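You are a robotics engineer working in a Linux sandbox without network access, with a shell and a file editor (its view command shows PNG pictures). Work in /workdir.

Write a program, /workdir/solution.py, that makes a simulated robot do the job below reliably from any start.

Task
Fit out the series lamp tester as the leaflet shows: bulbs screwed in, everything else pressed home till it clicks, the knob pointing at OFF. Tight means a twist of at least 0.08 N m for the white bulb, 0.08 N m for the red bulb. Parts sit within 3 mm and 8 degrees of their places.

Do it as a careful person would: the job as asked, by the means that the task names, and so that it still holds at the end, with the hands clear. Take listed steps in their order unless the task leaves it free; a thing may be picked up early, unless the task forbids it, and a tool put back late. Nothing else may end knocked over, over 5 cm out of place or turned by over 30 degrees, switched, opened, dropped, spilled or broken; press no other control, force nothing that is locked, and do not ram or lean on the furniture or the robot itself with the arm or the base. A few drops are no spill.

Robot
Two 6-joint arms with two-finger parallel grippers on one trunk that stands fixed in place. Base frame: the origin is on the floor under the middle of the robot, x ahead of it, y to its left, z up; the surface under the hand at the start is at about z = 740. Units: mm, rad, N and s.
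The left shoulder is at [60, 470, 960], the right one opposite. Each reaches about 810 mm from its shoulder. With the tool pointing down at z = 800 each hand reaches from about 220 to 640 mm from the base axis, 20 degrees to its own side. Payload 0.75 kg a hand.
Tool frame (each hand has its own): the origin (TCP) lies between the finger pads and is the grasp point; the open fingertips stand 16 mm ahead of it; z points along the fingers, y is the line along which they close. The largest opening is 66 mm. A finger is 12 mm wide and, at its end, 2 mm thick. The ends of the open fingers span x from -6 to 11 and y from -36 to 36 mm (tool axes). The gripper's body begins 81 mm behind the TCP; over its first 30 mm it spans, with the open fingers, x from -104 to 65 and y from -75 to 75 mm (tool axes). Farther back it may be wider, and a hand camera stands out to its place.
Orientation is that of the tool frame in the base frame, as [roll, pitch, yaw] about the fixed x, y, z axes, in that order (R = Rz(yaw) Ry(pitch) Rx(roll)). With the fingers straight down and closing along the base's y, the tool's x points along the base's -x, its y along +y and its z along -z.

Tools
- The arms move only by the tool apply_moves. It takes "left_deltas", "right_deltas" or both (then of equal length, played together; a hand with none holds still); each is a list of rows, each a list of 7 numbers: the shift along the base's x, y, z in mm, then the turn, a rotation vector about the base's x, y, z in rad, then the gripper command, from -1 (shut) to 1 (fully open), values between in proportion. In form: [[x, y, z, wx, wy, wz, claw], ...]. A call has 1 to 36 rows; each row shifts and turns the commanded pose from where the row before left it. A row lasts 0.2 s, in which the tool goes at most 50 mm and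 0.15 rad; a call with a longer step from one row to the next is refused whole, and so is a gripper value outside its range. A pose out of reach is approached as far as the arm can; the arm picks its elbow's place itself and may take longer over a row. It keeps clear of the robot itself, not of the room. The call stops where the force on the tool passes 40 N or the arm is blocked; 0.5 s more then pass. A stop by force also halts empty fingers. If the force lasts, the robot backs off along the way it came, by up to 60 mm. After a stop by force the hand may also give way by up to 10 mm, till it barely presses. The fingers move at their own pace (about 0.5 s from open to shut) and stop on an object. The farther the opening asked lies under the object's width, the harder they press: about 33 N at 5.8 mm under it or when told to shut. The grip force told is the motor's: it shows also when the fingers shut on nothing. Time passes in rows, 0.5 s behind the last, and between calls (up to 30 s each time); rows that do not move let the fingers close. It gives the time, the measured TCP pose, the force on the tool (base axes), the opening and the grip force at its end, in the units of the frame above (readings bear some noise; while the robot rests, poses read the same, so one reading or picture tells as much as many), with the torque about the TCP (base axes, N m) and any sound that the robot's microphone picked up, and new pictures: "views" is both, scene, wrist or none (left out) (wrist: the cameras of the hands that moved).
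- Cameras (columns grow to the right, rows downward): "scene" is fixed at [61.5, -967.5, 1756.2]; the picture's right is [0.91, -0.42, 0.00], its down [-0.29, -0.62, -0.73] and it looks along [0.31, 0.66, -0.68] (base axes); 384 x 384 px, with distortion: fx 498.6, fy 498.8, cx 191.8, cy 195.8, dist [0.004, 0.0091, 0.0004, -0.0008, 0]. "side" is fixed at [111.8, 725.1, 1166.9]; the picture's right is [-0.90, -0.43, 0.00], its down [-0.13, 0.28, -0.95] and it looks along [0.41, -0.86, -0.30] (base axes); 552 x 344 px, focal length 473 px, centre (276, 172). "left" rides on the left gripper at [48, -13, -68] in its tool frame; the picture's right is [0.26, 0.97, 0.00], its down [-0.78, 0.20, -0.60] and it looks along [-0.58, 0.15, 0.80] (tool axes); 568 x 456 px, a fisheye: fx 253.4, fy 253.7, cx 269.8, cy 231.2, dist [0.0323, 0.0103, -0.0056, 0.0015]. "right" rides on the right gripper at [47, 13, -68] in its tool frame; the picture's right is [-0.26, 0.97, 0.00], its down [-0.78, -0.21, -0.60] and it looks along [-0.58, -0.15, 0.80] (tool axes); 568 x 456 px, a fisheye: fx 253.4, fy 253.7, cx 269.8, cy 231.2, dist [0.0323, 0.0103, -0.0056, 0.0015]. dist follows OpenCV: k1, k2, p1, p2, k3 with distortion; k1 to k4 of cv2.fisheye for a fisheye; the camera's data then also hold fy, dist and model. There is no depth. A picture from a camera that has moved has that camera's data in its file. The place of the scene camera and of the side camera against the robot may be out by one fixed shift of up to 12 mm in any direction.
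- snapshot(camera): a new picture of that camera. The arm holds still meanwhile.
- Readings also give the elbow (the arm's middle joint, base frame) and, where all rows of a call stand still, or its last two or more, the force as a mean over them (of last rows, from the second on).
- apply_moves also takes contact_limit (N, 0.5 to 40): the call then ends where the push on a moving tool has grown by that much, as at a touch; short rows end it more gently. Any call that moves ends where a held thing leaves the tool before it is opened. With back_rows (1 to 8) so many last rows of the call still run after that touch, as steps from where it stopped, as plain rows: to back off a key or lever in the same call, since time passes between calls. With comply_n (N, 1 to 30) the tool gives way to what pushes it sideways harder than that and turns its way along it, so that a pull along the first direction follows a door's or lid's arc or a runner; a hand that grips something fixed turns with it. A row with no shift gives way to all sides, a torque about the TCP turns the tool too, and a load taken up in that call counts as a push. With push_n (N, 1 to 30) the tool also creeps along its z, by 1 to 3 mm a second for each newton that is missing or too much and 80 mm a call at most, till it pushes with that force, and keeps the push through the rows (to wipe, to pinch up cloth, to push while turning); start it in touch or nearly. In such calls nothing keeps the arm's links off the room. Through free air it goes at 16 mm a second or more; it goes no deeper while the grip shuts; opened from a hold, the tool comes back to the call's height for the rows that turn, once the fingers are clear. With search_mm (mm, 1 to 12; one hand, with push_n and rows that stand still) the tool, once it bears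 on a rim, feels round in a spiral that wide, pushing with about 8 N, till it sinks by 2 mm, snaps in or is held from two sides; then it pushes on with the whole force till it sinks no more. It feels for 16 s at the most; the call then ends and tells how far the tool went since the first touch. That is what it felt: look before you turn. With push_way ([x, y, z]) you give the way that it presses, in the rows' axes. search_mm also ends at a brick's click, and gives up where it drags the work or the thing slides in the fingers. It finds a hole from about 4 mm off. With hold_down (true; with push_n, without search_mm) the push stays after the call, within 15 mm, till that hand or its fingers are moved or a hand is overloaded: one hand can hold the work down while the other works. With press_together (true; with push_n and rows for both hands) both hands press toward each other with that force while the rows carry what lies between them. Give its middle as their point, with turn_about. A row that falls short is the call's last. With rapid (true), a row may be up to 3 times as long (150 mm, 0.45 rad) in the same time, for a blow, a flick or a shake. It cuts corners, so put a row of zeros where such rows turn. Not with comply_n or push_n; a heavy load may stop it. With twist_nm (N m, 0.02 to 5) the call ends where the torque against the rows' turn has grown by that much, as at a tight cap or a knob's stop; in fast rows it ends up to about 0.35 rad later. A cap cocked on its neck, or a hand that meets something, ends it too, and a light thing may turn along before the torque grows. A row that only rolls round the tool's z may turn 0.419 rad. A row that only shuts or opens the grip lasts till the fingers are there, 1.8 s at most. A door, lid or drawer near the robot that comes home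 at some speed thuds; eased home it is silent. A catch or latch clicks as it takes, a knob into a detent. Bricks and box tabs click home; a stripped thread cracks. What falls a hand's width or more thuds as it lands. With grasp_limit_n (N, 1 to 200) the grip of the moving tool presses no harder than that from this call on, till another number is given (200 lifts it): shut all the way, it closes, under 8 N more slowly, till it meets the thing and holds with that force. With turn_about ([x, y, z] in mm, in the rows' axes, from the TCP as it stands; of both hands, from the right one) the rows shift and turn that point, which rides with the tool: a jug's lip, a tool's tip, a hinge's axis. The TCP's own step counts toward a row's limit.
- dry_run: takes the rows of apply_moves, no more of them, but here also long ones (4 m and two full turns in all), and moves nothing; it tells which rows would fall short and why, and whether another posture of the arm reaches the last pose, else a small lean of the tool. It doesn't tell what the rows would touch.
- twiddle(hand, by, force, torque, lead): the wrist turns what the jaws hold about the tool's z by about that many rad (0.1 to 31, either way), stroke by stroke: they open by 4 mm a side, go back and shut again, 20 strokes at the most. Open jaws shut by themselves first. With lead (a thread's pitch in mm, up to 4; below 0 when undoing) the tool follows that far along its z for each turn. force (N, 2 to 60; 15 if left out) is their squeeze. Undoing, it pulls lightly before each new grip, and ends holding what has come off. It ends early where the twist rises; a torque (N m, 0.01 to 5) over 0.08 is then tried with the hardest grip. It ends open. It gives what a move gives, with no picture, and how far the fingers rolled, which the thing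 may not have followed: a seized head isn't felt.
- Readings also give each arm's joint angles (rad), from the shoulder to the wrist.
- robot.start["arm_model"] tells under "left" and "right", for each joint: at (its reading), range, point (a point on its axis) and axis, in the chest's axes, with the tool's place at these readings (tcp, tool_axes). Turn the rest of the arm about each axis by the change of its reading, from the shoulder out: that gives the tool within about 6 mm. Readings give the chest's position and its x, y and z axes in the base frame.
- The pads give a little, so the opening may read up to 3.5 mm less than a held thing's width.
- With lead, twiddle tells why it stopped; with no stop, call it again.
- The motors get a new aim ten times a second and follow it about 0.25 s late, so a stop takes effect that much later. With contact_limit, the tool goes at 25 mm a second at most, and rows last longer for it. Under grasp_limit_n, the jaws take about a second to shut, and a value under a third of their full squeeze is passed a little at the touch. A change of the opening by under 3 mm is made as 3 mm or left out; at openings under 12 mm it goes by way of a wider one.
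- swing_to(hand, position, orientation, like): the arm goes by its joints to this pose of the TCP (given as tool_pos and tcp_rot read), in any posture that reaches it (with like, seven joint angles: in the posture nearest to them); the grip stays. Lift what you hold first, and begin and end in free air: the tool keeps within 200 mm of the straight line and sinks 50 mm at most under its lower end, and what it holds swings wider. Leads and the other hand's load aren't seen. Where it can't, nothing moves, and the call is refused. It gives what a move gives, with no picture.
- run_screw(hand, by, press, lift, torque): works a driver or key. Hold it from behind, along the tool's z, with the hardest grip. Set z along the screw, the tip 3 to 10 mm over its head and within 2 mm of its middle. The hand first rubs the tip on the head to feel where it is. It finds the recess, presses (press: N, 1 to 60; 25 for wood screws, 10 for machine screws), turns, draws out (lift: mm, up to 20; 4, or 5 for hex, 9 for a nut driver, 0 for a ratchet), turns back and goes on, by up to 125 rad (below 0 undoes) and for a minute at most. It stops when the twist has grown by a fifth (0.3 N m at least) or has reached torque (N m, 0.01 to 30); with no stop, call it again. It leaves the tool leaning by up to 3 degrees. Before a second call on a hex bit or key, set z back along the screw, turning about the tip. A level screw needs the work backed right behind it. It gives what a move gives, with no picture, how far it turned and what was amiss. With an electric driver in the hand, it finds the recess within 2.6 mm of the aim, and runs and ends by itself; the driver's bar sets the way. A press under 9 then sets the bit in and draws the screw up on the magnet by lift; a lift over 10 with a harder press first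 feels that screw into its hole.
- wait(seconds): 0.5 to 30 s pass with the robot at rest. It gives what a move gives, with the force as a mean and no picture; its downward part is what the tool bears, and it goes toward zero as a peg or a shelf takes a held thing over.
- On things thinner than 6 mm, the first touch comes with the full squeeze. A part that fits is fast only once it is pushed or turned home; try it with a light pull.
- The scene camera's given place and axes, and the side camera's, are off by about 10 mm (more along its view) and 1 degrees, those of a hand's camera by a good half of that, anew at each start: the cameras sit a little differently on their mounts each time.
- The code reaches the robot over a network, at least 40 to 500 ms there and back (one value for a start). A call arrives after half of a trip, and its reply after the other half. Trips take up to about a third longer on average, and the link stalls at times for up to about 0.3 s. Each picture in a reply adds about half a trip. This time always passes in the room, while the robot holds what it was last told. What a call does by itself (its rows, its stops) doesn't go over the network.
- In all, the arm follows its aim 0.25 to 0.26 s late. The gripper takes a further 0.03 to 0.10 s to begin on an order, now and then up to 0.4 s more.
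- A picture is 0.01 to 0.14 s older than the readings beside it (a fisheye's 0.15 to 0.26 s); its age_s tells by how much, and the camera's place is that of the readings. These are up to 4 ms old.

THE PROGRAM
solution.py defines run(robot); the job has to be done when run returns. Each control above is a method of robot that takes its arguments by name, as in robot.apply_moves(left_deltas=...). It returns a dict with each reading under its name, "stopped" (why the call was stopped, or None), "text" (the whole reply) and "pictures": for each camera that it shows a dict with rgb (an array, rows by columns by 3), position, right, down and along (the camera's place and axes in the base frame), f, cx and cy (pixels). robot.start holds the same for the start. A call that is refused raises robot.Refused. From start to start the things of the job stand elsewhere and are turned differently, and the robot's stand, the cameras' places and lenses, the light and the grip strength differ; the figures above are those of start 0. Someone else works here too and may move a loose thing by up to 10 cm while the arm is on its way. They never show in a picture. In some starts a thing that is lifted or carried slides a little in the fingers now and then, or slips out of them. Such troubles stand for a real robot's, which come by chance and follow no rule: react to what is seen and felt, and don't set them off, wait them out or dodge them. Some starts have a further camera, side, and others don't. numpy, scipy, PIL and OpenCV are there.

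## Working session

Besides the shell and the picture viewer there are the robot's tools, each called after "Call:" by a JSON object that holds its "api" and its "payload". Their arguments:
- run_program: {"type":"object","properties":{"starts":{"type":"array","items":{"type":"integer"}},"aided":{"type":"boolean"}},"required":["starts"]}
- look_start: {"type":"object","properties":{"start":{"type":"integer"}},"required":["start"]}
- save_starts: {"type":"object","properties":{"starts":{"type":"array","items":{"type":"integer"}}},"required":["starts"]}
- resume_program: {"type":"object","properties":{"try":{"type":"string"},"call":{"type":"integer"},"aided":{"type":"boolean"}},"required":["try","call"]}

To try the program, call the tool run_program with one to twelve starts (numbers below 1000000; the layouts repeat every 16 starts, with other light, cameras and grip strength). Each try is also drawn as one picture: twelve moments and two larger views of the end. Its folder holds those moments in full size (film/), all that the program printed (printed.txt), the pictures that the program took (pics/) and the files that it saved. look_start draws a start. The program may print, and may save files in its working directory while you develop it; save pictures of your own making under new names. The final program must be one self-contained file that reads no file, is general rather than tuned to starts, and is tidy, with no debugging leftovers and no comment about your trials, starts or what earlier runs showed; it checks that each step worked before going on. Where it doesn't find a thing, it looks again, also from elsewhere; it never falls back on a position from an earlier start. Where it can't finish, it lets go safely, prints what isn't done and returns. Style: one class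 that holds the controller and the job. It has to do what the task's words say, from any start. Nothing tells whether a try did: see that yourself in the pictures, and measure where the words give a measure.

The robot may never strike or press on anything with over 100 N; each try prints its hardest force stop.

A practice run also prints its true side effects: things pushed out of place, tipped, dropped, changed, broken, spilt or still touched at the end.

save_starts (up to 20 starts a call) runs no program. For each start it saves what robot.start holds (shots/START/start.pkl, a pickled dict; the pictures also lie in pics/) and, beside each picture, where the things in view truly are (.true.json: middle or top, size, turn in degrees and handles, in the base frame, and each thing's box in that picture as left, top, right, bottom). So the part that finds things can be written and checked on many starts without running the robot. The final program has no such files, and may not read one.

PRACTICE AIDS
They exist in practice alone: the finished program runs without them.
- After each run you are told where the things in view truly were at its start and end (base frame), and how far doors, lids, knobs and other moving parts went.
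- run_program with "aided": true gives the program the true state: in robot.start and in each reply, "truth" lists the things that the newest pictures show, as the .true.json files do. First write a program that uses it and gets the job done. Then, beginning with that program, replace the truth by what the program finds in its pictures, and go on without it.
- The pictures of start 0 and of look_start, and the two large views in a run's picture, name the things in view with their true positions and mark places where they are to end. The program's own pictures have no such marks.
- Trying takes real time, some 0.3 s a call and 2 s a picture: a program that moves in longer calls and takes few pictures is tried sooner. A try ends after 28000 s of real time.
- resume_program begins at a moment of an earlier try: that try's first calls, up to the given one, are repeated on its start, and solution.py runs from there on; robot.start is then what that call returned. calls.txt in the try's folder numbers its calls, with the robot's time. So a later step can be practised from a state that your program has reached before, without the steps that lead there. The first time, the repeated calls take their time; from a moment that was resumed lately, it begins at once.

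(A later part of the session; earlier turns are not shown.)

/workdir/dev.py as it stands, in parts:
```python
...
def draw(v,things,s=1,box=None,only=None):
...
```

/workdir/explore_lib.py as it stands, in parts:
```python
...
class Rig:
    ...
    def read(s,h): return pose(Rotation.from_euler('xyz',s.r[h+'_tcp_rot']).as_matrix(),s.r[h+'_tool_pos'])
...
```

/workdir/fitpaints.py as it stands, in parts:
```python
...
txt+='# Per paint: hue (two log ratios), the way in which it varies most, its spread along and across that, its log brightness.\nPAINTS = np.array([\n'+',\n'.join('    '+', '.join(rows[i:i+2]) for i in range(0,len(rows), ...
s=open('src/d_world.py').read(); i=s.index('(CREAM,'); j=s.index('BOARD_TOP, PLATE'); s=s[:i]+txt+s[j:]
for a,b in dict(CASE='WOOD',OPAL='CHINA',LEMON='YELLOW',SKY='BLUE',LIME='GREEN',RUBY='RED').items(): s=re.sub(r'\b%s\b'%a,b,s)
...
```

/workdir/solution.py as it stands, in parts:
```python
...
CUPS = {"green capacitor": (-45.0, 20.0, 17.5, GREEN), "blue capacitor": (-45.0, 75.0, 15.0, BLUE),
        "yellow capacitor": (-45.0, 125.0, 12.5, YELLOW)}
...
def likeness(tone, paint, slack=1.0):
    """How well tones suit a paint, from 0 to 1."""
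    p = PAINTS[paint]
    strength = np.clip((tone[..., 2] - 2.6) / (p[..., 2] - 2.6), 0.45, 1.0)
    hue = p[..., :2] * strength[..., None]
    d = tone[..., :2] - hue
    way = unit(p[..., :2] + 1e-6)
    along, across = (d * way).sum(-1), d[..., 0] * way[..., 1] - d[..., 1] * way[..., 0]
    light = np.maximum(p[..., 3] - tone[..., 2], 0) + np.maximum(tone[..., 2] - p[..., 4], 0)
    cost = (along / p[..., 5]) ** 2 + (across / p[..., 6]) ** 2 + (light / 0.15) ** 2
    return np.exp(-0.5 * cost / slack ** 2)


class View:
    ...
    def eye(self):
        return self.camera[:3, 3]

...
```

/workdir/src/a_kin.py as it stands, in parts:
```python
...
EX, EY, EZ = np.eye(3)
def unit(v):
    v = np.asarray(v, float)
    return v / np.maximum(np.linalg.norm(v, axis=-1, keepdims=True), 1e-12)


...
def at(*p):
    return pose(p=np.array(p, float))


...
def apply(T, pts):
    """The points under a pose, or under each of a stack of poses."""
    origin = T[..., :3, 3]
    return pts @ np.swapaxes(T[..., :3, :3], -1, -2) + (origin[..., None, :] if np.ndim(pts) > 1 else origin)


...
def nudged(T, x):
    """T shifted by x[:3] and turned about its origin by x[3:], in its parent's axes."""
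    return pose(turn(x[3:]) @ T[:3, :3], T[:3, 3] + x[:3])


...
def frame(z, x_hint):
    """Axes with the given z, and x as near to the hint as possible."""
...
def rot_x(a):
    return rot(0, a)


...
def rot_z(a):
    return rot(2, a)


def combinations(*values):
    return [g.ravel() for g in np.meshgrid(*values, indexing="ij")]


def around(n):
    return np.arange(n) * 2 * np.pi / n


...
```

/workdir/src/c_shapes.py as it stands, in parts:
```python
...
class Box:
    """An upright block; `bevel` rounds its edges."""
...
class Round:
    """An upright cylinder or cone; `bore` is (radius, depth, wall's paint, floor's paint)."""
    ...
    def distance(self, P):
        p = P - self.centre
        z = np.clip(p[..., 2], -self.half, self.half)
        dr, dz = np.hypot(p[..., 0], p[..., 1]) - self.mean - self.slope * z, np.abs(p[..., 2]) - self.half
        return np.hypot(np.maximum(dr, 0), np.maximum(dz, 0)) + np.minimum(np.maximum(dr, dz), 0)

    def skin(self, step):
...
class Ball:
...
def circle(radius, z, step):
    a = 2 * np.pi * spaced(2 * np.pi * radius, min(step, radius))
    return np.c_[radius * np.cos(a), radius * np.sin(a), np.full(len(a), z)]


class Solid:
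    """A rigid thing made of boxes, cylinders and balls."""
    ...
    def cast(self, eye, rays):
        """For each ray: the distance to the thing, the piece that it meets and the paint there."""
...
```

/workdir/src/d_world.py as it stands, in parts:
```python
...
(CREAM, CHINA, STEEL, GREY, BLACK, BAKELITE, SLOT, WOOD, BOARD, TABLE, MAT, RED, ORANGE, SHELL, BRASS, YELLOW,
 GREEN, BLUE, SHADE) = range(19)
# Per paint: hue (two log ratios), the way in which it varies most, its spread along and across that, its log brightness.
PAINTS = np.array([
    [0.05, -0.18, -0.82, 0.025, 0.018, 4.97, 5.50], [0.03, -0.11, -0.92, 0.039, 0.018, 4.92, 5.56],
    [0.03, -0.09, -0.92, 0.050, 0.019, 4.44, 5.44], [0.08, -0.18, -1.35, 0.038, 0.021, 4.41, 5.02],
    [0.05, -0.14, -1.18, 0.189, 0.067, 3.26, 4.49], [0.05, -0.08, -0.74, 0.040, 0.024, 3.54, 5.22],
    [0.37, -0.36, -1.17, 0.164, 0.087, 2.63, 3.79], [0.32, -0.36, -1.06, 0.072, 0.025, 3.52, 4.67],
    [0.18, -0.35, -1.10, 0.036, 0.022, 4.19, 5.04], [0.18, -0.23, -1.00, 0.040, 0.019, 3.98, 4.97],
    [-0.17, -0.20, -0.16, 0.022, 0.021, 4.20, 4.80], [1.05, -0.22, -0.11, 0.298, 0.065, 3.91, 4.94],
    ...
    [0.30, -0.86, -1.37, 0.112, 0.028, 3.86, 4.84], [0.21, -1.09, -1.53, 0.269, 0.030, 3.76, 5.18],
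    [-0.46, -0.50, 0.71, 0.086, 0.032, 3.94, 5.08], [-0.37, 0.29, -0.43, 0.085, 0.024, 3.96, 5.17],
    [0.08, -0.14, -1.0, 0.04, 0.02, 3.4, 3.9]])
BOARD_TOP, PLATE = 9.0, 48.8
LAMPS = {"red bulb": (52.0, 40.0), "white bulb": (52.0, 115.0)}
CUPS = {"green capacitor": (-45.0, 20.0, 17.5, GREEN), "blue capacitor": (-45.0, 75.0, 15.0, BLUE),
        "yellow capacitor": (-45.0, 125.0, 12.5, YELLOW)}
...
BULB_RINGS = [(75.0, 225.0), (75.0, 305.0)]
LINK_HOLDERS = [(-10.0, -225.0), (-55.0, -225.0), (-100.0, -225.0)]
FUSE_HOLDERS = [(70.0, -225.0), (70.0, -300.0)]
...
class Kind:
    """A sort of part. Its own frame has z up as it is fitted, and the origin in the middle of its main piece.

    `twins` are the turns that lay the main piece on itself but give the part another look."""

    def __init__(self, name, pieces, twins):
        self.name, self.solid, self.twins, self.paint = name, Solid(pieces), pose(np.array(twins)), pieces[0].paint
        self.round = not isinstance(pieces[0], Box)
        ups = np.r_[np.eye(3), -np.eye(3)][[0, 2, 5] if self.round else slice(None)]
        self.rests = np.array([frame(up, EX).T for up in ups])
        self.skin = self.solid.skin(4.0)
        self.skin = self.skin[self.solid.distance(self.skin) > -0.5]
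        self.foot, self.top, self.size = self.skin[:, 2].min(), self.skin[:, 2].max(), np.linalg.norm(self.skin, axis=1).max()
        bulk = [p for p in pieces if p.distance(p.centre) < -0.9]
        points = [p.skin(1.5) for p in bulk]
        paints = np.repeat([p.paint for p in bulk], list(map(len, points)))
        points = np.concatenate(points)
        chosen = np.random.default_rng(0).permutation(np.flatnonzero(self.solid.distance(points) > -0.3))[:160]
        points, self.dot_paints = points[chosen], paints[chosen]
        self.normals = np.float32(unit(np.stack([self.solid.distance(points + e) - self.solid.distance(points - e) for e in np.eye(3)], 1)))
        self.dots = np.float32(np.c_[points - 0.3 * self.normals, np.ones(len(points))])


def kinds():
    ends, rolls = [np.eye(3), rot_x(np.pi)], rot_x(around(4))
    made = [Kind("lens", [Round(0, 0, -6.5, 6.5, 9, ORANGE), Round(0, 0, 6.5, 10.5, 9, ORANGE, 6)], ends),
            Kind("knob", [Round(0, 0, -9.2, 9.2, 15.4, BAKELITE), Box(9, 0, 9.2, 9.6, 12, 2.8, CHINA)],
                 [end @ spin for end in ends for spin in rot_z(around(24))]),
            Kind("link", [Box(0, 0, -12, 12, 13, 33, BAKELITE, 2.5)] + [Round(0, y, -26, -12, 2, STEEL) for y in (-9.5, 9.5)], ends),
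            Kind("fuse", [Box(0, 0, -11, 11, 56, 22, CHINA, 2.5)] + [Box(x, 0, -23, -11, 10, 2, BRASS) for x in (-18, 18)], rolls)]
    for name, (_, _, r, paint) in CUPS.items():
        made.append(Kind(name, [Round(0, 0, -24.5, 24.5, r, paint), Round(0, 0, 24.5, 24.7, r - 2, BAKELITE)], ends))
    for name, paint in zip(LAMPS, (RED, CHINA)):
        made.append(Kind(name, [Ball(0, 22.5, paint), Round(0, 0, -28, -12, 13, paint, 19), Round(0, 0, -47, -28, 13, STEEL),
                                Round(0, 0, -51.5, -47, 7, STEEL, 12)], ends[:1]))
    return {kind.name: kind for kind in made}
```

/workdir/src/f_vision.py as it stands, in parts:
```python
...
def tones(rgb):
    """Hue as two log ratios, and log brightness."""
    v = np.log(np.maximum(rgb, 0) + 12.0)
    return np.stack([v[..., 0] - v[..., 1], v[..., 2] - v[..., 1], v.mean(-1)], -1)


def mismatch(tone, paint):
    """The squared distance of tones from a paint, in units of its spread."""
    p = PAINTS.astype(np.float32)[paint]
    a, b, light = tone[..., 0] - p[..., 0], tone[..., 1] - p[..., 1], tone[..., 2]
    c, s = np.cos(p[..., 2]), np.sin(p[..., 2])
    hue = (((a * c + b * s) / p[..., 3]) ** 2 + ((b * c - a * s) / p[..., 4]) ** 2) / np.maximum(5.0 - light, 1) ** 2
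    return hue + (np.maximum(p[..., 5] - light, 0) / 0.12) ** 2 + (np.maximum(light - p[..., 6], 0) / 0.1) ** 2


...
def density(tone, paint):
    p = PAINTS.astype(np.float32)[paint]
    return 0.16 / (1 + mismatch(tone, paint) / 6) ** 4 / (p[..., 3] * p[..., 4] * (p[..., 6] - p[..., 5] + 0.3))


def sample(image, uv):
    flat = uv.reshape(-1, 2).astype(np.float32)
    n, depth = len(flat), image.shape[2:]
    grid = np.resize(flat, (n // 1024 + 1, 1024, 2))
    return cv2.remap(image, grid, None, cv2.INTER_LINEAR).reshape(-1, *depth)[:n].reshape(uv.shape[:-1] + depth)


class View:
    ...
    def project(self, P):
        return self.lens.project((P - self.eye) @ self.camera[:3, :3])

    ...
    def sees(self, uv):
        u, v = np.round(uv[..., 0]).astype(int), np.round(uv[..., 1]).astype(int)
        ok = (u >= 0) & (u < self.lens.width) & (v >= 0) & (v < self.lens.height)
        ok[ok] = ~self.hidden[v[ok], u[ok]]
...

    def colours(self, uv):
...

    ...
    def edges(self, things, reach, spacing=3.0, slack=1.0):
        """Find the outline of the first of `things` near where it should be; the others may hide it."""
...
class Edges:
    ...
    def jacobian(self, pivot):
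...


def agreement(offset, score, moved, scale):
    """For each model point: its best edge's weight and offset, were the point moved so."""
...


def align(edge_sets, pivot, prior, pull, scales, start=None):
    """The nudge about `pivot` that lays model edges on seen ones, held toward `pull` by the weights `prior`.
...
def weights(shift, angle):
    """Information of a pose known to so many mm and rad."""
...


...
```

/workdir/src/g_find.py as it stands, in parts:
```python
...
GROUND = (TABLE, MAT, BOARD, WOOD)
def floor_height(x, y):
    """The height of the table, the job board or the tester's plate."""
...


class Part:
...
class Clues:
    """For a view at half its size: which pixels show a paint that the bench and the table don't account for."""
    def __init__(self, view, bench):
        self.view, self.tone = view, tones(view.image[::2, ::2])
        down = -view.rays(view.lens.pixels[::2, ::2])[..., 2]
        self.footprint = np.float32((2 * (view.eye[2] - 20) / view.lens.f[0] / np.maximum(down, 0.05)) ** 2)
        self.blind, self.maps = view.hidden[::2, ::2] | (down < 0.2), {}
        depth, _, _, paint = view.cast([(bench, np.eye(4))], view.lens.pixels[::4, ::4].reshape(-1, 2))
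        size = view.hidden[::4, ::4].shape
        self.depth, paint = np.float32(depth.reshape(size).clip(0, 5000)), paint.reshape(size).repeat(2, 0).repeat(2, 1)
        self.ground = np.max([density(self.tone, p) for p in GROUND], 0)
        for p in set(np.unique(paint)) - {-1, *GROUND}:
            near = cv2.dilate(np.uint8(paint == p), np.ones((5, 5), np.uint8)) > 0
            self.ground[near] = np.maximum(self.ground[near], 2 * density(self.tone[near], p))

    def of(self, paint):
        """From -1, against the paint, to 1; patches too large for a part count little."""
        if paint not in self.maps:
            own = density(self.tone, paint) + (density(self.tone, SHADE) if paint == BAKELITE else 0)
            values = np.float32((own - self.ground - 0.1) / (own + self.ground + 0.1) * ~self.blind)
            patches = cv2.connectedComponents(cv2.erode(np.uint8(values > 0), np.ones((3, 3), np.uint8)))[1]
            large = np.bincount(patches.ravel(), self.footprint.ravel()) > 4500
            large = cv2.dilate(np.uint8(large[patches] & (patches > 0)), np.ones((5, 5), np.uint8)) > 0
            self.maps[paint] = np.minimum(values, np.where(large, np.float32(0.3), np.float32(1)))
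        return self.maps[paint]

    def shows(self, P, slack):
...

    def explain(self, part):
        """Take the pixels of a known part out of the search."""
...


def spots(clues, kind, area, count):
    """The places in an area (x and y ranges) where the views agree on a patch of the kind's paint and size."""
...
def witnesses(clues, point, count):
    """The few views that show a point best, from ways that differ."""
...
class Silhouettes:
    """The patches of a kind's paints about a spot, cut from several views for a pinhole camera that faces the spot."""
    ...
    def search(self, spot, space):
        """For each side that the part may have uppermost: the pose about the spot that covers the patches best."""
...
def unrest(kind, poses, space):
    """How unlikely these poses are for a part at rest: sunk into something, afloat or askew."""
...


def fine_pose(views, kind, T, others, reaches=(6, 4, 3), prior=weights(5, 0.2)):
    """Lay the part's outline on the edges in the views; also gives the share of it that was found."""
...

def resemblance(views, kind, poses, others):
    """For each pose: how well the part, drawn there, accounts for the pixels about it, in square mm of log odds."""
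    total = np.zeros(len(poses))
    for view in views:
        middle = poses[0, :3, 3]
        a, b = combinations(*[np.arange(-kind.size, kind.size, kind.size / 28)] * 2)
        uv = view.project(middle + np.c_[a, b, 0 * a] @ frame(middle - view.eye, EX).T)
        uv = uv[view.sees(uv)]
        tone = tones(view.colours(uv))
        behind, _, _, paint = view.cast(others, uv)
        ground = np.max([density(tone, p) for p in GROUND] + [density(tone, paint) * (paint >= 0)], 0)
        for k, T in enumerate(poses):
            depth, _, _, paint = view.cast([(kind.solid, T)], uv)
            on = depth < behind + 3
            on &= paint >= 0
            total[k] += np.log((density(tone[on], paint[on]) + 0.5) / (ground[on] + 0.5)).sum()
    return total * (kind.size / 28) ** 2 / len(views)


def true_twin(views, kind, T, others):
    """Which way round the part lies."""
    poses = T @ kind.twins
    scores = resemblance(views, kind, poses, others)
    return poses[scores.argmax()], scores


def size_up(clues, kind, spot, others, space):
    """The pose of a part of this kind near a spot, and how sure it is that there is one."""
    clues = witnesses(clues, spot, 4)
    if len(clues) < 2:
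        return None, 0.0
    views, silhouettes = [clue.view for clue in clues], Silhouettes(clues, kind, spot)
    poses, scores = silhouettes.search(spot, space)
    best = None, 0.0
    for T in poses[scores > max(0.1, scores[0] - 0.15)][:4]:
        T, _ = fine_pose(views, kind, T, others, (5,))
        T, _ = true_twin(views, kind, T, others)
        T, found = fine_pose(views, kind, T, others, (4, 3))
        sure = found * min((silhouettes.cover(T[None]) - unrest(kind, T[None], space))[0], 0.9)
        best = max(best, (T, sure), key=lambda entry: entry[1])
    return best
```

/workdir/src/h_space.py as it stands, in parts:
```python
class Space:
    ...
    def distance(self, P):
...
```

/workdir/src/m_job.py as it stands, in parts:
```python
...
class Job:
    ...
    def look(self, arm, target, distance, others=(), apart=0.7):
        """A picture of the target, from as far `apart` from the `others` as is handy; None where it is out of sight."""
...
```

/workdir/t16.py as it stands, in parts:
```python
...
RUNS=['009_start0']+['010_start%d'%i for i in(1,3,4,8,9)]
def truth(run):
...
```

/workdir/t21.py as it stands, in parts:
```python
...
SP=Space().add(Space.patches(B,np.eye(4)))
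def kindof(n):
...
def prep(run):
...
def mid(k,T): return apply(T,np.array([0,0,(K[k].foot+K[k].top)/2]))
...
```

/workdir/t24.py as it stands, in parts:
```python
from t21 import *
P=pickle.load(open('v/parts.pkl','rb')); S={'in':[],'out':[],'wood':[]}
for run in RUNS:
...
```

```bash
cd /workdir; python3 - <<'E'
s=open('src/d_world.py').read()
s=s.replace("GREEN, BLUE, SHADE) = range(19)","GREEN, BLUE) = range(18)").replace("3.96, 5.17],\n    [0.08, -0.14, -1.0, 0.04, 0.02, 3.4, 3.9]])","3.96, 5.17]], np.float32)\nWARMER_IN_SHADE = np.float32(np.isin(np.arange(len(PAINTS)), (BAKELITE, WOOD)) * 0.12)")
s=s.replace("[0.05, -0.08, -0.74, 0.040, 0.024, 3.54, 5.22]","[0.045, -0.075, -0.9, 0.040, 0.022, 3.25, 5.22]").replace("0.025, 3.52, 4.67]","0.025, 3.35, 4.67]").replace("0.019, 3.98, 4.97]","0.019, 3.75, 4.97]")
s=s.replace('''    `twins` are the turns that lay the main piece on itself but give the part another look."""

    def __init__(self, name, pieces, twins):
''','''    `twins` are the turns that lay the main piece on itself but give the part another look. A `mark` tells them apart
    by brightness: points on an end face that are lighter, points there that are darker, and by how much at least."""

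    def __init__(self, name, pieces, twins, mark=None):
        self.mark = mark
''')
s=s.replace('''    made = [Kind("lens", [Round(0, 0, -6.5, 6.5, 9, ORANGE), Round(0, 0, 6.5, 10.5, 9, ORANGE, 6)], ends),''','''    pointer = np.linspace([5, 0, 9.4], [13, 0, 9.4], 8)
    beside = np.concatenate([pointer @ rot_z(a) for a in (-0.9, -0.6, 0.6, 0.9)])
    made = [Kind("lens", [Round(0, 0, -6.5, 6.5, 9, ORANGE), Round(0, 0, 6.5, 10.5, 9, ORANGE, 6)], ends,
                 (circle(7, -6.5, 2), circle(2.5, -6.5, 1), 0.07)),''')
s=s.replace('''Box(9, 0, 9.2, 9.6, 12, 2.8, CHINA)],
                 [end @ spin for end in ends for spin in rot_z(around(24))]),''','''Box(9, 0, 9.2, 9.6, 12, 2.8, STEEL)],
                 [end @ spin for end in ends for spin in rot_z(around(72))], (pointer, beside, 0.15)),''')
s=s.replace('''    def __init__(self, name, pieces, twins, mark=None):
        self.mark = mark
''','''    def __init__(self, name, pieces, twins, mark=None, holders=()):
        self.mark, self.holders = mark, [at(*place) for place in holders]
''')
s=s.replace("for y in (-9.5, 9.5)], ends),","for y in (-9.5, 9.5)], ends,\n                 holders=[(x, y, BOARD_TOP + 27) for x, y in LINK_HOLDERS]),")
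s=s.replace("for x in (-18, 18)], rolls)]","for x in (-18, 18)], rolls,\n                 holders=[(x, y, BOARD_TOP + 24) for x, y in FUSE_HOLDERS])]")
s=s.replace("STEEL, 12)], ends[:1]))","STEEL, 12)], ends[:1],\n                         holders=[(x, y, BOARD_TOP + 51.5) for x, y in BULB_RINGS]))")
open('src/d_world.py','w').write(s)
s=open('src/f_vision.py').read()
s=s.replace('''    p = PAINTS.astype(np.float32)[paint]
    a, b, light = tone[..., 0] - p[..., 0], tone[..., 1] - p[..., 1], tone[..., 2]
''','''    p, light = PAINTS[paint], tone[..., 2]
    warmer = WARMER_IN_SHADE[paint] * np.maximum(4.1 - light, 0)
    a, b = tone[..., 0] - p[..., 0] - warmer, tone[..., 1] - p[..., 1] + warmer
''').replace("PAINTS.astype(np.float32)[paint]","PAINTS[paint]")
open('src/f_vision.py','w').write(s)
s=open('src/g_find.py').read()
s=s.replace(" + (density(self.tone, SHADE) if paint == BAKELITE else 0)","")
a=s.index("def resemblance(")
s=s[:a]+'''def resemblance(views, kind, poses, others):
    """For each pose: how well the part, drawn there, accounts for the pixels that it would cover, from -1 to 1."""
    total, area = np.zeros((2, len(poses)))
    a, b = combinations(*[np.linspace(-kind.size, kind.size, 50)] * 2)
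    for view in views:
        middle = poses[0, :3, 3]
        uv = view.project(middle + np.c_[a, b, 0 * a] @ frame(middle - view.eye, EX).T)
        uv = uv[view.sees(uv)]
        tone = tones(view.colours(uv))
        behind, _, _, paint = view.cast(others, uv)
        ground = np.max([density(tone, p) for p in GROUND] + [density(tone, paint) * (paint >= 0)], 0) + 0.1
        for k, T in enumerate(poses):
            depth, _, _, paint = view.cast([(kind.solid, T)], uv)
            on = (depth < behind + 3) & (paint >= 0)
            own = density(tone[on], paint[on])
            total[k] += ((own - ground[on]) / (own + ground[on])).sum()
            area[k] += on.sum()
    return total / (area.mean() + 20)


def marking(views, kind, poses):
    """For each pose: by how much the part's mark shows where it then would."""
    light, dark, least = kind.mark
    total = np.zeros(len(poses))
    for view in views:
        facing = (poses[:, :3, 2] * unit(view.eye - poses[:, :3, 3])).sum(1) * np.sign(light[0, 2])
        uv = [view.project(apply(poses, points)) for points in (light, dark)]
        seen = view.sees(uv[0]).all(1) & view.sees(uv[1]).all(1)
        a, b = (np.median(tones(view.colours(points))[..., 2], 1) for points in uv)
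        total += seen * np.maximum(facing - 0.15, 0) * (a - b - least)
    return total


def true_twin(views, kind, T, others):
    """The pose turned the way round that the part lies."""
    poses = T @ kind.twins
    return poses[(marking(views, kind, poses) if kind.mark else resemblance(views, kind, poses, others)).argmax()]


def size_up(clues, kind, spot, others, space):
    """The pose of a part of this kind near a spot, and how sure it is that there is one."""
    clues = witnesses(clues, spot, 4)
    if len(clues) < 2:
        return None, 0.0
    views = [clue.view for clue in clues]
    poses, scores = Silhouettes(clues, kind, spot).search(spot, space)
    guesses = [(T, True) for T in poses[scores > max(0.1, scores[0] - 0.15)][:4]]
    best = None, 0.0
    for T, loose in guesses + [(T, False) for T in kind.holders if np.linalg.norm(T[:2, 3] - spot[:2]) < 20]:
        T, _ = fine_pose(views, kind, T, others, (5,))
        T, found = fine_pose(views, kind, true_twin(views, kind, T, others), others, (4, 3))
        sure = found * (resemblance(views, kind, T[None], others) - loose * unrest(kind, T[None], space))[0]
        best = max(best, (T, sure), key=lambda entry: entry[1])
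    return best
'''
open('src/g_find.py','w').write(s)
s=open('src/c_shapes.py').read()
s=s.replace('''        return np.hypot(np.maximum(dr, 0), np.maximum(dz, 0)) + np.minimum(np.maximum(dr, dz), 0)
''','''        distance = np.hypot(np.maximum(dr, 0), np.maximum(dz, 0)) + np.minimum(np.maximum(dr, dz), 0)
        if self.bore:
            return np.maximum(distance, np.minimum(self.bore[0] - np.hypot(p[..., 0], p[..., 1]), p[..., 2] - self.half + self.bore[1]))
        return distance
''')
open('src/c_shapes.py','w').write(s)
E
python3 t23.py
```

```text
start0 whi 0.30 red 0.27 fus 0.34 fus 0.54 yel 0.17 blu 0.49 gre 0.42 lin 0.15 lin 0.32 lin 0.19 kno 0.26 len 0.38
start1 whi 0.41 red 0.29 fus 0.54 fus 0.48 yel 0.40 blu 0.59 gre 0.27 lin 0.34 lin 0.24 lin 0.34 kno 0.30 len 0.52
start3 whi 0.47 red 0.36 fus 0.65 fus 0.51 yel 0.41 blu 0.51 gre 0.25 lin 0.32 lin 0.28 lin 0.29 kno 0.26 len (1.6 -134/139) 0.13
start4 whi 0.45 red 0.29 fus 0.53 fus 0.40 yel 0.48 blu 0.39 gre 0.49 lin (12.9 87/0) 0.04 lin 0.20 lin (5.4 -15/90) 0.09 kno 0.33 len 0.52
start8 whi 0.42 red 0.36 fus 0.47 fus 0.49 yel 0.40 blu 0.41 gre 0.40 lin 0.30 lin 0.33 lin 0.24 kno 0.22 len 0.47
start9 whi 0.54 red 0.27 fus 0.59 fus 0.60 yel 0.40 blu 0.44 gre 0.42 lin 0.28 lin 0.28 lin 0.28 kno (0.9 6/0) 0.28 len 0.50
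23.08545446395874
```

```bash
cd /workdir; cat > t25.py <<'E'
from t21 import *
P=pickle.load(open('v/parts.pkl','rb')); ims={}
for run in RUNS[1:5]:
    V=prep(run)
    for _,k,T,f,t,ix in [p for p in P if p[0]==run]:
        kk=k.split()[-1]
        if kk not in sys.argv[1:]: continue
        for i in ix:
            v=V[i]; w=unit(v.eye-T[:3,3]); s=abs(w@T[:3,2]); D=np.linalg.norm(v.eye-T[:3,3]); c=mid(k,T)
            if not v.sees(v.project(apply(T,K[k].skin))).all(): continue
            r=1.15*(K[k].top-K[k].foot)/2+ (12 if kk=='fuse' else 4); n=320
            R=frame(c-v.eye,T[:3,2]); a=np.linspace(-r,r,n); X,Y=np.meshgrid(a,a)
            im=cv2.remap(v.raw,v.project(c+X[...,None]*R[:,0]+Y[...,None]*R[:,1]).astype(np.float32),None,cv2.INTER_CUBIC)
            im=(255*(im/255.)**.7).astype(np.uint8)[...,::-1].copy(); e=v.edges([(K[k].solid,T)]+SC,2,2.); q=(e.P-v.eye)@R; q=q[:,:2]/q[:,2:]*np.linalg.norm(c-v.eye)
            for u in (q/r+1)*(n-1)/2: cv2.circle(im,tuple(np.round(u).astype(int)),1,(255,0,255),-1)
            ims.setdefault(kk,[]).append((D+120*s*(kk!='capacitor')-60*(w@T[:3,2])*(kk=='capacitor'),im))
mon([im for k in ims for _,im in sorted(ims[k],key=lambda e:e[0])[:4]],'v/a.png',4,1)
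E
python3 t25.py bulb capacitor link fuse
```

```text
(no output)
```

View /workdir/v/a.png

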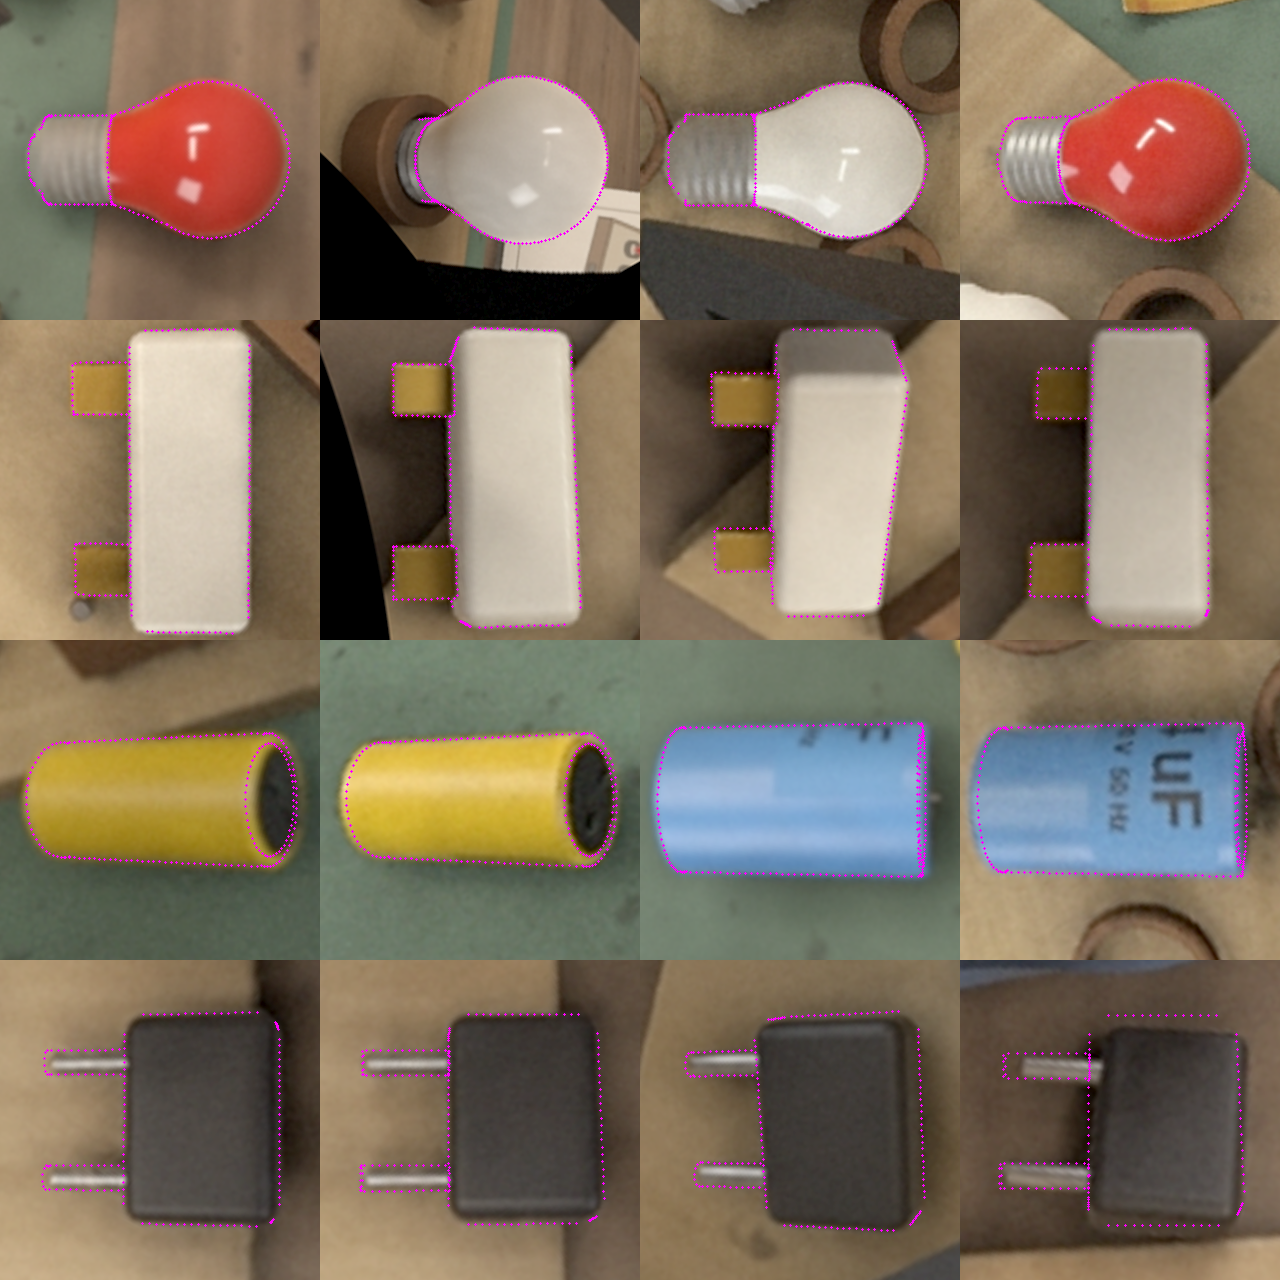

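```bash
cd /workdir; cat > fitparts.py <<'E'
from t21 import *
P=pickle.load(open('v/parts.pkl','rb'))
M={'link':([12,13,33,2.5,14,2,9.5],lambda h,a,b,v,l,r,s:[Box(0,0,-h,h,a,b,BAKELITE,v)]+[Round(0,y,-h-l,-h,r,STEEL) for y in(-s,s)]),
'fuse':([11,56,22,2.5,12,10,2,18],lambda h,a,b,v,l,w,t,s:[Box(0,0,-h,h,a,b,CHINA,v)]+[Box(x,0,-h-l,-h,w,t,BRASS) for x in(-s,s)]),
'knob':([9.2,15.4,15.4,9,12,2.8],lambda h,r,r2,x,l,w:[Round(0,0,-h,h,r,BAKELITE,r2),Box(x,0,h,h+.4,l,w,STEEL)]),
'lens':([6.5,9,4,6],lambda h,r,l,r2:[Round(0,0,-h,h,r,ORANGE),Round(0,0,h,h+l,r,ORANGE,r2)]),
'capacitor':([24.5,0,2,.2],lambda h,d,e,t,r,p:[Round(0,0,-h,h,r+d,p),Round(0,0,h,h+abs(t)+.01,r-e,BAKELITE)]),
'bulb':([22.5,28,12,13,19,47,13,51.5,7,12],lambda R,a,b,r1,r2,c,r3,d,r4,r5,p:[Ball(0,R,p),Round(0,0,-a,-b,r1,p,r2),Round(0,0,-c,-a,r3,STEEL),Round(0,0,-d,-c,r4,STEEL,r5)])}
I={k:[] for k in M}
for run in RUNS:
    V=prep(run)
    for _,k,T,f,t,ix in [p for p in P if p[0]==run and p[3]>.22]:
        if k.split()[-1] in sys.argv[1:]: I[k.split()[-1]].append([k,T,[V[i] for i in ix[:3]]])
class KK: pass
def make(kk,x,k):
    o=KK(); ex=(CUPS[k][2:] if kk=='capacitor' else (K[k].paint,) if kk=='bulb' else ()); o.solid=Solid(M[kk][1](*x,*ex)); return o
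def cost(kk,x,keep=False):
    s=0
    for e in I[kk][:12]:
        kind=make(kk,x,e[0]); E=[v.edges([(kind.solid,e[1])]+SC,3,2.0) for v in e[2]]
        d,H,f=align(E,e[1][:3,3],weights(5,.2),np.zeros(6),[1.2,.8,.6,.6])
        s+=sum(agreement(q.offset,q.score,q.jacobian(e[1][:3,3])@d,.9)[0].sum() for q in E)/sum(len(q.P) for q in E)
        if keep: e[1]=nudged(e[1],d)
    return s/len(I[kk][:12])
for kk in sys.argv[1:]:
    x=np.array(M[kk][0],float); c0=cost(kk,x,True)
    for h in(.6,.4,.3):
        for i in range(len(x)):
            c=[cost(kk,x+np.eye(len(x))[i]*s*h) for s in(-1,0,1)]; a=c[0]-2*c[1]+c[2]
            x[i]+=h*(np.clip((c[0]-c[2])/(2*a),-1,1) if a<0 else np.sign(c[2]-c[0])*.5)
        c1=cost(kk,x,True)
    print(kk,len(I[kk]),'%.3f %.3f'%(c0,c1),np.array(M[kk][0]),x)
E
(python3 fitparts.py link knob lens capacitor & python3 fitparts.py fuse bulb; wait)
```

```text
link 13 0.401 0.510 [12.  13.  33.   2.5 14.   2.   9.5] [11.79 12.57 32.63  2.4  12.9   1.08  9.52]
knob 5 0.411 0.455 [ 9.2 15.4 15.4  9.  12.   2.8] [ 8.77 16.3  15.43  8.11 12.65  2.74]
lens 5 0.627 0.651 [6.5 9.  4.  6. ] [6.7  8.97 3.03 5.36]
capacitor 17 0.440 0.487 [24.5  0.   2.   0.2] [25.35  0.    2.8  -0.  ]
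fuse 12 0.592 0.624 [11.  56.  22.   2.5 12.  10.   2.  18. ] [10.97 55.9  21.76  2.66 11.68  9.79  1.47 18.03]
bulb 12 0.390 0.467 [22.5 28.  12.  13.  19.  47.  13.  51.5  7.  12. ] [22.53 26.86 11.34 12.82 17.97 46.19 12.77 51.5   5.72 12.8 ]
```

```bash
cd /workdir; python3 - <<'E'
s=open('src/d_world.py').read()
a=s.index("def kinds():")
s=s[:a]+'''def kinds():
    ends = [np.eye(3), rot_x(np.pi)]
    pointer = np.linspace([4, 0, 9.1], [13, 0, 9.1], 8)
    beside = np.concatenate([pointer @ rot_z(a) for a in (-0.9, -0.6, 0.6, 0.9)])
    made = [Kind("lens", [Round(0, 0, -6.7, 6.7, 9, ORANGE), Round(0, 0, 6.7, 9.9, 9, ORANGE, 5.5)], ends,
                 mark=(circle(7, -6.7, 2), circle(2.5, -6.7, 1), 0.07)),
            Kind("knob", [Round(0, 0, -8.9, 8.9, 16, BAKELITE, 15.4), Box(8.2, 0, 8.9, 9.3, 12.5, 2.8, STEEL)],
                 [end @ spin for end in ends for spin in rot_z(around(72))], mark=(pointer, beside, 0.15)),
            Kind("link", [Box(0, 0, -11.85, 11.85, 12.7, 32.7, BAKELITE, 2.4)] + [Round(0, y, -25.5, -11.85, 1.4, STEEL) for y in (-9.5, 9.5)],
                 ends, holders=[(x, y, BOARD_TOP + 27) for x, y in LINK_HOLDERS]),
            Kind("fuse", [Box(0, 0, -11, 11, 55.9, 21.8, CHINA, 2.6)] + [Box(x, 0, -22.8, -11, 9.9, 1.6, BRASS) for x in (-18, 18)],
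                 rot_x(around(4)), holders=[(x, y, BOARD_TOP + 24) for x, y in FUSE_HOLDERS])]
    for name, (_, _, r, paint) in CUPS.items():
        made.append(Kind(name, [Round(0, 0, -25.3, 25.3, r, paint), Round(0, 0, 25.3, 25.35, r - 2.8, BAKELITE)], ends))
    for name, paint in zip(LAMPS, (RED, CHINA)):
        pieces = [Ball(0, 22.5, paint), Round(0, 0, -26.9, -11.3, 12.8, paint, 18), Round(0, 0, -46.2, -26.9, 12.8, STEEL),
                  Round(0, 0, -51.5, -46.2, 5.7, STEEL, 12.8)]
        made.append(Kind(name, pieces, ends[:1], holders=[(x, y, BOARD_TOP + 51.5) for x, y in BULB_RINGS]))
    return {kind.name: kind for kind in made}
'''
s=s.replace("p.distance(p.centre) < -0.9","p.distance(p.centre) < -0.7")
open('src/d_world.py','w').write(s)
E
cat > t22.py <<'E'
from t21 import *
for run in RUNS:
    V=prep(run); t0=time.time(); tr=[(kindof(n),c,t) for n,c,t in truth(run) if kindof(n)]
    C=[Clues(v,B) for h in('left','right') for v in [v for v in V if v.hand==h][4:12 if h=='left' else 10]]; t1=time.time()
    oo=[]
    for k in list(K)[4:]+['lens','fuse','knob','link']:
        kind=K[k]; o=[]; R=[]
        for s in spots(C,kind,((-300,260),(-520,520)),8):
            T,f=size_up(C,kind,s,SC,SP)
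            if T is None: continue
            d=sorted((np.linalg.norm(mid(k,T)-c),kk,t['tilt']) for kk,c,t in tr)[0]; R.append((f,T))
            e=np.degrees(np.arccos(T[2,2]))-d[2]
            if f>.05 or (d[1]==k and d[0]<20): o.append('%s%.2f'%((('*' if d[0]<3 and abs(e)<8 else '*%.0f,%d:'%(d[0],e)) if d[1]==k else d[1][:2]+':') if d[0]<20 else '',f))
        R.sort(key=lambda e:-e[0])
        if k not in('knob','link'):
          for f,T in R[:1+(k=='fuse')]:
            for c in C: c.explain(Part(kind,T))
        oo.append(k[:3].upper()+' '+' '.join(o))
    print(run[4:],' '.join(oo),'t %.1f'%(time.time()-t1))
E
python3 t22.py & python3 t23.py; wait
```

```text
start0 whi 0.34 red 0.29 fus 0.34 fus 0.55 yel 0.21 blu 0.52 gre 0.45 lin 0.15 lin 0.40 lin 0.24 kno 0.26 len 0.38
start1 whi (3.2 8/78) 0.29 red 0.31 fus 0.57 fus 0.48 yel 0.43 blu 0.65 gre 0.26 lin 0.42 lin 0.31 lin 0.44 kno 0.32 len 0.55
start3 whi 0.53 red 0.41 fus 0.67 fus 0.52 yel 0.46 blu 0.59 gre 0.23 lin 0.44 lin 0.37 lin 0.37 kno (2.0 -7/21) 0.24 len (0.7 -131/139) 0.12
start4 whi 0.55 red 0.36 fus 0.55 fus 0.41 yel 0.53 blu 0.43 gre 0.49 lin 0.06 lin 0.32 lin 0.36 kno 0.34 len 0.54
start8 whi 0.50 red 0.42 fus 0.49 fus 0.51 yel 0.44 blu 0.45 gre 0.45 lin 0.38 lin 0.42 lin 0.31 kno 0.23 len 0.49
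start9 whi 0.63 red 0.28 fus 0.60 fus 0.62 yel 0.40 blu 0.41 gre 0.44 lin 0.34 lin 0.34 lin 0.34 kno 0.26 len 0.52
42.5516562461853
start0 GRE *0.48 BLU *0.40 0.08 0.06 YEL *0.22 0.12 0.15 RED *0.29 WHI *0.65 0.11 0.10 0.15 0.14 LEN *0.58 FUS *0.51 *0.69 0.28 KNO *0.26 li:0.14 li:0.16 0.13 LIN kn:0.08 *0.46 *0.27 0.21 0.19 0.09 t 15.9
start1 GRE *0.24 BLU *0.59 0.07 0.07 0.06 YEL *0.52 0.06 0.10 0.08 RED *0.33 WHI *0.43 0.15 LEN *0.40 FUS *0.55 *0.56 0.22 KNO li:0.24 li:0.17 *0.31 li:0.07 LIN kn:0.08 *0.42 *0.36 *0.33 0.16 0.07 t 15.8
start3 GRE *0.29 BLU *0.57 0.06 YEL *0.65 0.11 0.14 0.15 RED *0.39 WHI *0.63 0.12 0.14 LEN *2,-127:0.37 *3,-135:0.36 FUS *0.46 *0.56 0.16 KNO li:0.23 *0.18 li:0.06 li:0.07 0.29 0.29 LIN *0.37 kn:0.10 *0.29 *0.19 0.17 0.07 t 11.5
start4 GRE *0.52 BLU *0.40 0.16 0.07 YEL *0.55 0.17 0.15 0.15 RED *0.27 WHI *0.58 fu:0.06 fu:0.07 0.09 0.13 0.13 0.10 LEN *0.22 FUS *8,-44:0.45 *0.62 0.21 0.25 KNO *0.28 li:0.15 li:0.19 0.27 LIN kn:0.10 *0.28 *5,26:0.14 *0.05 0.25 0.05 0.12 0.06 t 8.7
start8 GRE *0.37 BLU *0.57 0.08 0.06 YEL *0.42 0.16 0.18 0.15 0.15 RED *0.37 WHI *0.63 0.13 0.08 0.06 0.11 LEN *0.54 FUS *0.45 *0.50 0.33 KNO *2,144:0.25 li:0.19 li:0.10 0.07 LIN kn:0.11 *0.33 *0.28 0.18 t 7.4
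start9 GRE *0.31 BLU *0.34 0.06 YEL *0.30 0.06 0.10 0.14 RED *0.27 WHI *0.60 0.11 0.09 0.06 LEN *0.37 FUS *0.55 *0.51 0.16 0.21 KNO li:0.13 li:0.20 *0.17 li:0.09 li:0.07 0.21 0.28 LIN kn:0.08 *0.30 *0.37 *0.31 0.13 0.14 0.08 0.12 t 8.3
```

```bash
cd /workdir; cat > t26.py <<'E'
from t21 import *
ims=[]
for run in RUNS[2::]:
    V=prep(run); tr=[(kindof(n),c,t) for n,c,t in truth(run) if kindof(n)]
    C=[Clues(v,B) for h in('left','right') for v in [v for v in V if v.hand==h][4:12 if h=='left' else 10]]
    for k in ['fuse','knob','link']:
        kind=K[k]
        for s in spots(C,kind,((-300,260),(-520,520)),12):
            if min(np.linalg.norm(s-c) for kk,c,t in tr)<30: continue
            T,f=size_up(C,kind,s,SC,SP)
            if f>.17: W=witnesses(C,s,4); print(k,s,T[:3,3],len(W),'%.2f'%f); ims+=[draw(w.view,[(kind.solid,T)]+SC,2,(s,50),[0]) for w in W[:2]]
mon(ims[:32],'v/a.png',8,1)
E
python3 t26.py
```

```text
fuse [152.   -4.   38.9] [165.45  -4.89  36.19] 4 0.25
fuse [176.  220.   10.9] [167.36 207.18  27.  ] 3 0.25
knob [ 156.  -172.    21.9] [ 161.52 -169.74   12.96] 4 0.29
knob [ 152.  -140.    21.9] [ 161.83 -168.91   12.58] 4 0.29
link [ 156.   -164.     19.35] [ 171.86 -167.98    6.4 ] 4 0.18
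fuse [ 168.  -164.    10.9] [ 165.6  -151.84   12.33] 4 0.21
fuse [180.  224.   10.9] [177.22 210.79  26.36] 4 0.25
link [ 168.   -168.     19.35] [ 162.21 -163.38   12.54] 4 0.25
fuse [ 184.  -224.    23.9] [ 180.84 -203.72   23.8 ] 4 0.33
link [ 188.   -232.     19.35] [ 183.49 -218.58   24.82] 4 0.18
fuse [164.  160.   10.9] [161.33 140.52  23.57] 4 0.21
fuse [200.  172.   23.9] [196.16 168.96  28.55] 4 0.18
```

View /workdir/v/a.png

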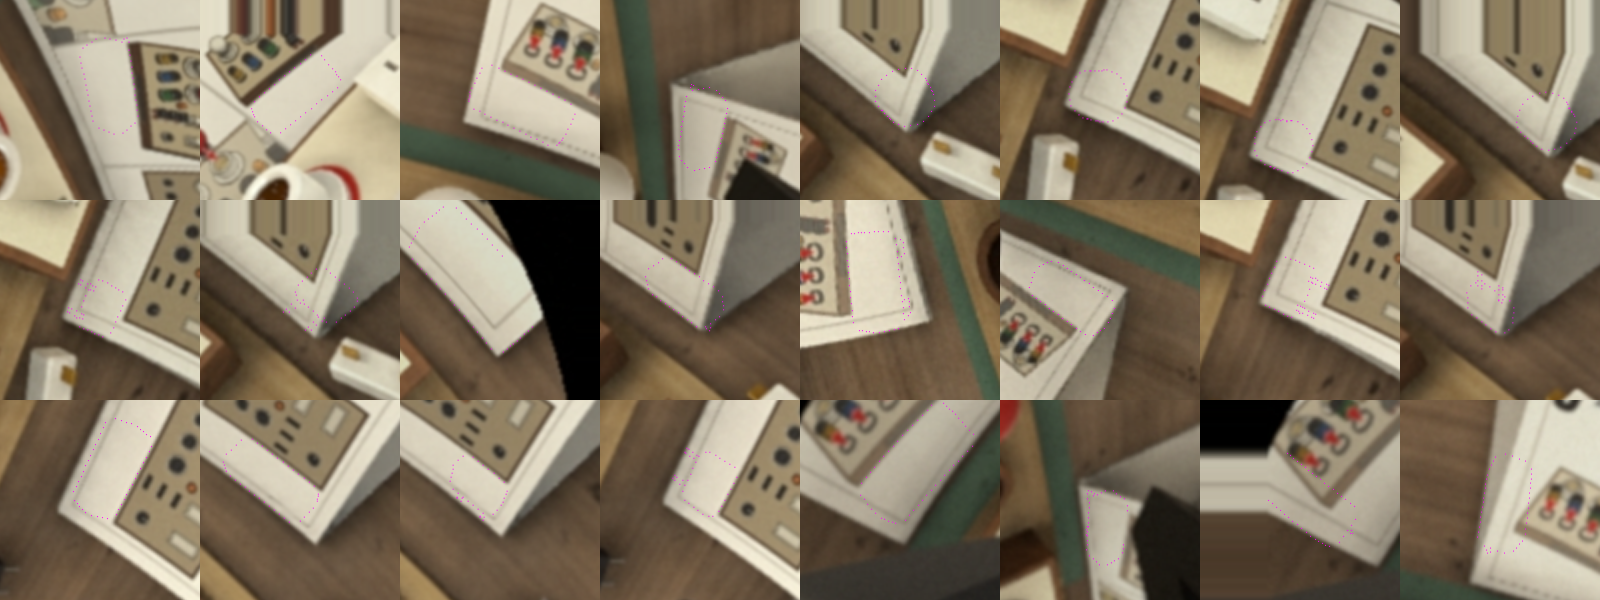

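```bash
cd /workdir; python3 - <<'E'
s=open('src/d_world.py').read()
s=s.replace("3.25, 5.22]","3.25, 4.9]")
open('src/d_world.py','w').write(s)
s=open('src/g_find.py').read()
s=s.replace('''        best = max(best, (T, sure), key=lambda entry: entry[1])
''','''        sure *= max(0, *(sample(clue.of(kind.paint), clue.view.project(apply(T, kind.dots[:, :3] / 2)) / 2).max() for clue in clues))
        best = max(best, (T, max(sure, 0)), key=lambda entry: entry[1])
''')
s=s.replace('''        self.ground = np.max([density(self.tone, p) for p in GROUND], 0)
''','''        self.ground = np.max([density(self.tone, p) for p in GROUND], 0)
        self.plain = cv2.morphologyEx(np.uint8((self.ground > 1.5) | (paint >= 0) & (paint != BOARD)), cv2.MORPH_OPEN, np.ones((3, 3), np.uint8))
''')
open('src/g_find.py','w').write(s)
s=open('src/h_space.py').read()
s+='''

class Heaps:
    """Whatever else stands or lies on the table, carved out of views: the distance to it on a coarse grid."""

    CELL, CORNER, SHAPE = 7.0, np.array([-280.0, -644.0, 3.5]), np.array([100, 185, 44])

    def __init__(self, clues):
        x, y = np.indices(self.SHAPE[:2]) * self.CELL + self.CORNER[:2, None, None]
        filled, standing = np.zeros(self.SHAPE, bool), floor_height(x, y) < PLATE
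        for k in range(self.SHAPE[2]):
            P = np.stack([x, y, np.full_like(x, self.CORNER[2] + k * self.CELL)], -1)[standing]
            seen, plain = np.zeros((2, len(P)))
            for clue in clues if len(P) else []:
                uv = clue.view.project(P) / 2
                counts = clue.shows(P, 12) & (sample(np.uint8(clue.blind), uv) == 0)
                seen, plain = seen + counts, plain + counts * sample(clue.plain, uv)
            standing[standing] = (seen > 0) & (plain <= 0.3 * seen) | (P[:, 2] < floor_height(P[:, 0], P[:, 1]))
            filled[..., k] = standing & (self.CORNER[2] + k * self.CELL > floor_height(x, y))
        filled = ndimage.binary_opening(filled, np.ones((3, 3, 1)))
        filled[-1, -1, 0] = True
        self.heights = self.CELL * filled.sum(2)
        self.grid = np.float32(self.CELL * (ndimage.distance_transform_edt(~filled) - ndimage.distance_transform_edt(filled)) / 1.0)

    def distance(self, P):
        i = np.clip(((P - self.CORNER) / self.CELL + 0.5).astype(np.int32), 0, (self.SHAPE - 1).astype(np.int32))
        return self.grid[i[..., 0], i[..., 1], i[..., 2]]
'''
open('src/h_space.py','w').write(s)
E
cat > t27.py <<'E'
from t21 import *
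P=pickle.load(open('v/parts.pkl','rb')); ims=[]
for run in RUNS:
    V=prep(run); t0=time.time()
    C=[Clues(v,B) for h in('left','right') for v in [v for v in V if v.hand==h][4:12 if h=='left' else 10]]
    for p in P:
        if p[0]==run:
            for c in C: c.explain(Part(K[p[1]],p[2]))
    t0=time.time(); H=Heaps(C); print(time.time()-t0)
    im=cv2.applyColorMap(np.uint8(np.sqrt(H.heights/308)*255),cv2.COLORMAP_JET)*(H.heights>0)[...,None]; im=cv2.resize(im,None,fx=4,fy=4,interpolation=0)
    f=lambda p:tuple(np.int32((np.array(p[:2])-H.CORNER[:2])/7*4+2)[::-1].tolist())
    cv2.rectangle(im,f([-125,-360]),f([125,360]),(255,255,255))
    for n,c,t in truth(run):
        cv2.circle(im,f(c),4,(255,255,255),-1)
        o=np.array(t['centre'])-c
        if 'corners' in t: cv2.polylines(im,[np.int32([f(q-o) for q in np.array(t['corners'])])],True,(255,0,255))
    ims.append(im)
mon(ims,'v/a.png',2,.9,True)
E
python3 t27.py
```

```text
0.2980337142944336
0.2664453983306885
0.23834586143493652
0.260922908782959
0.26224756240844727
0.2339639663696289
```

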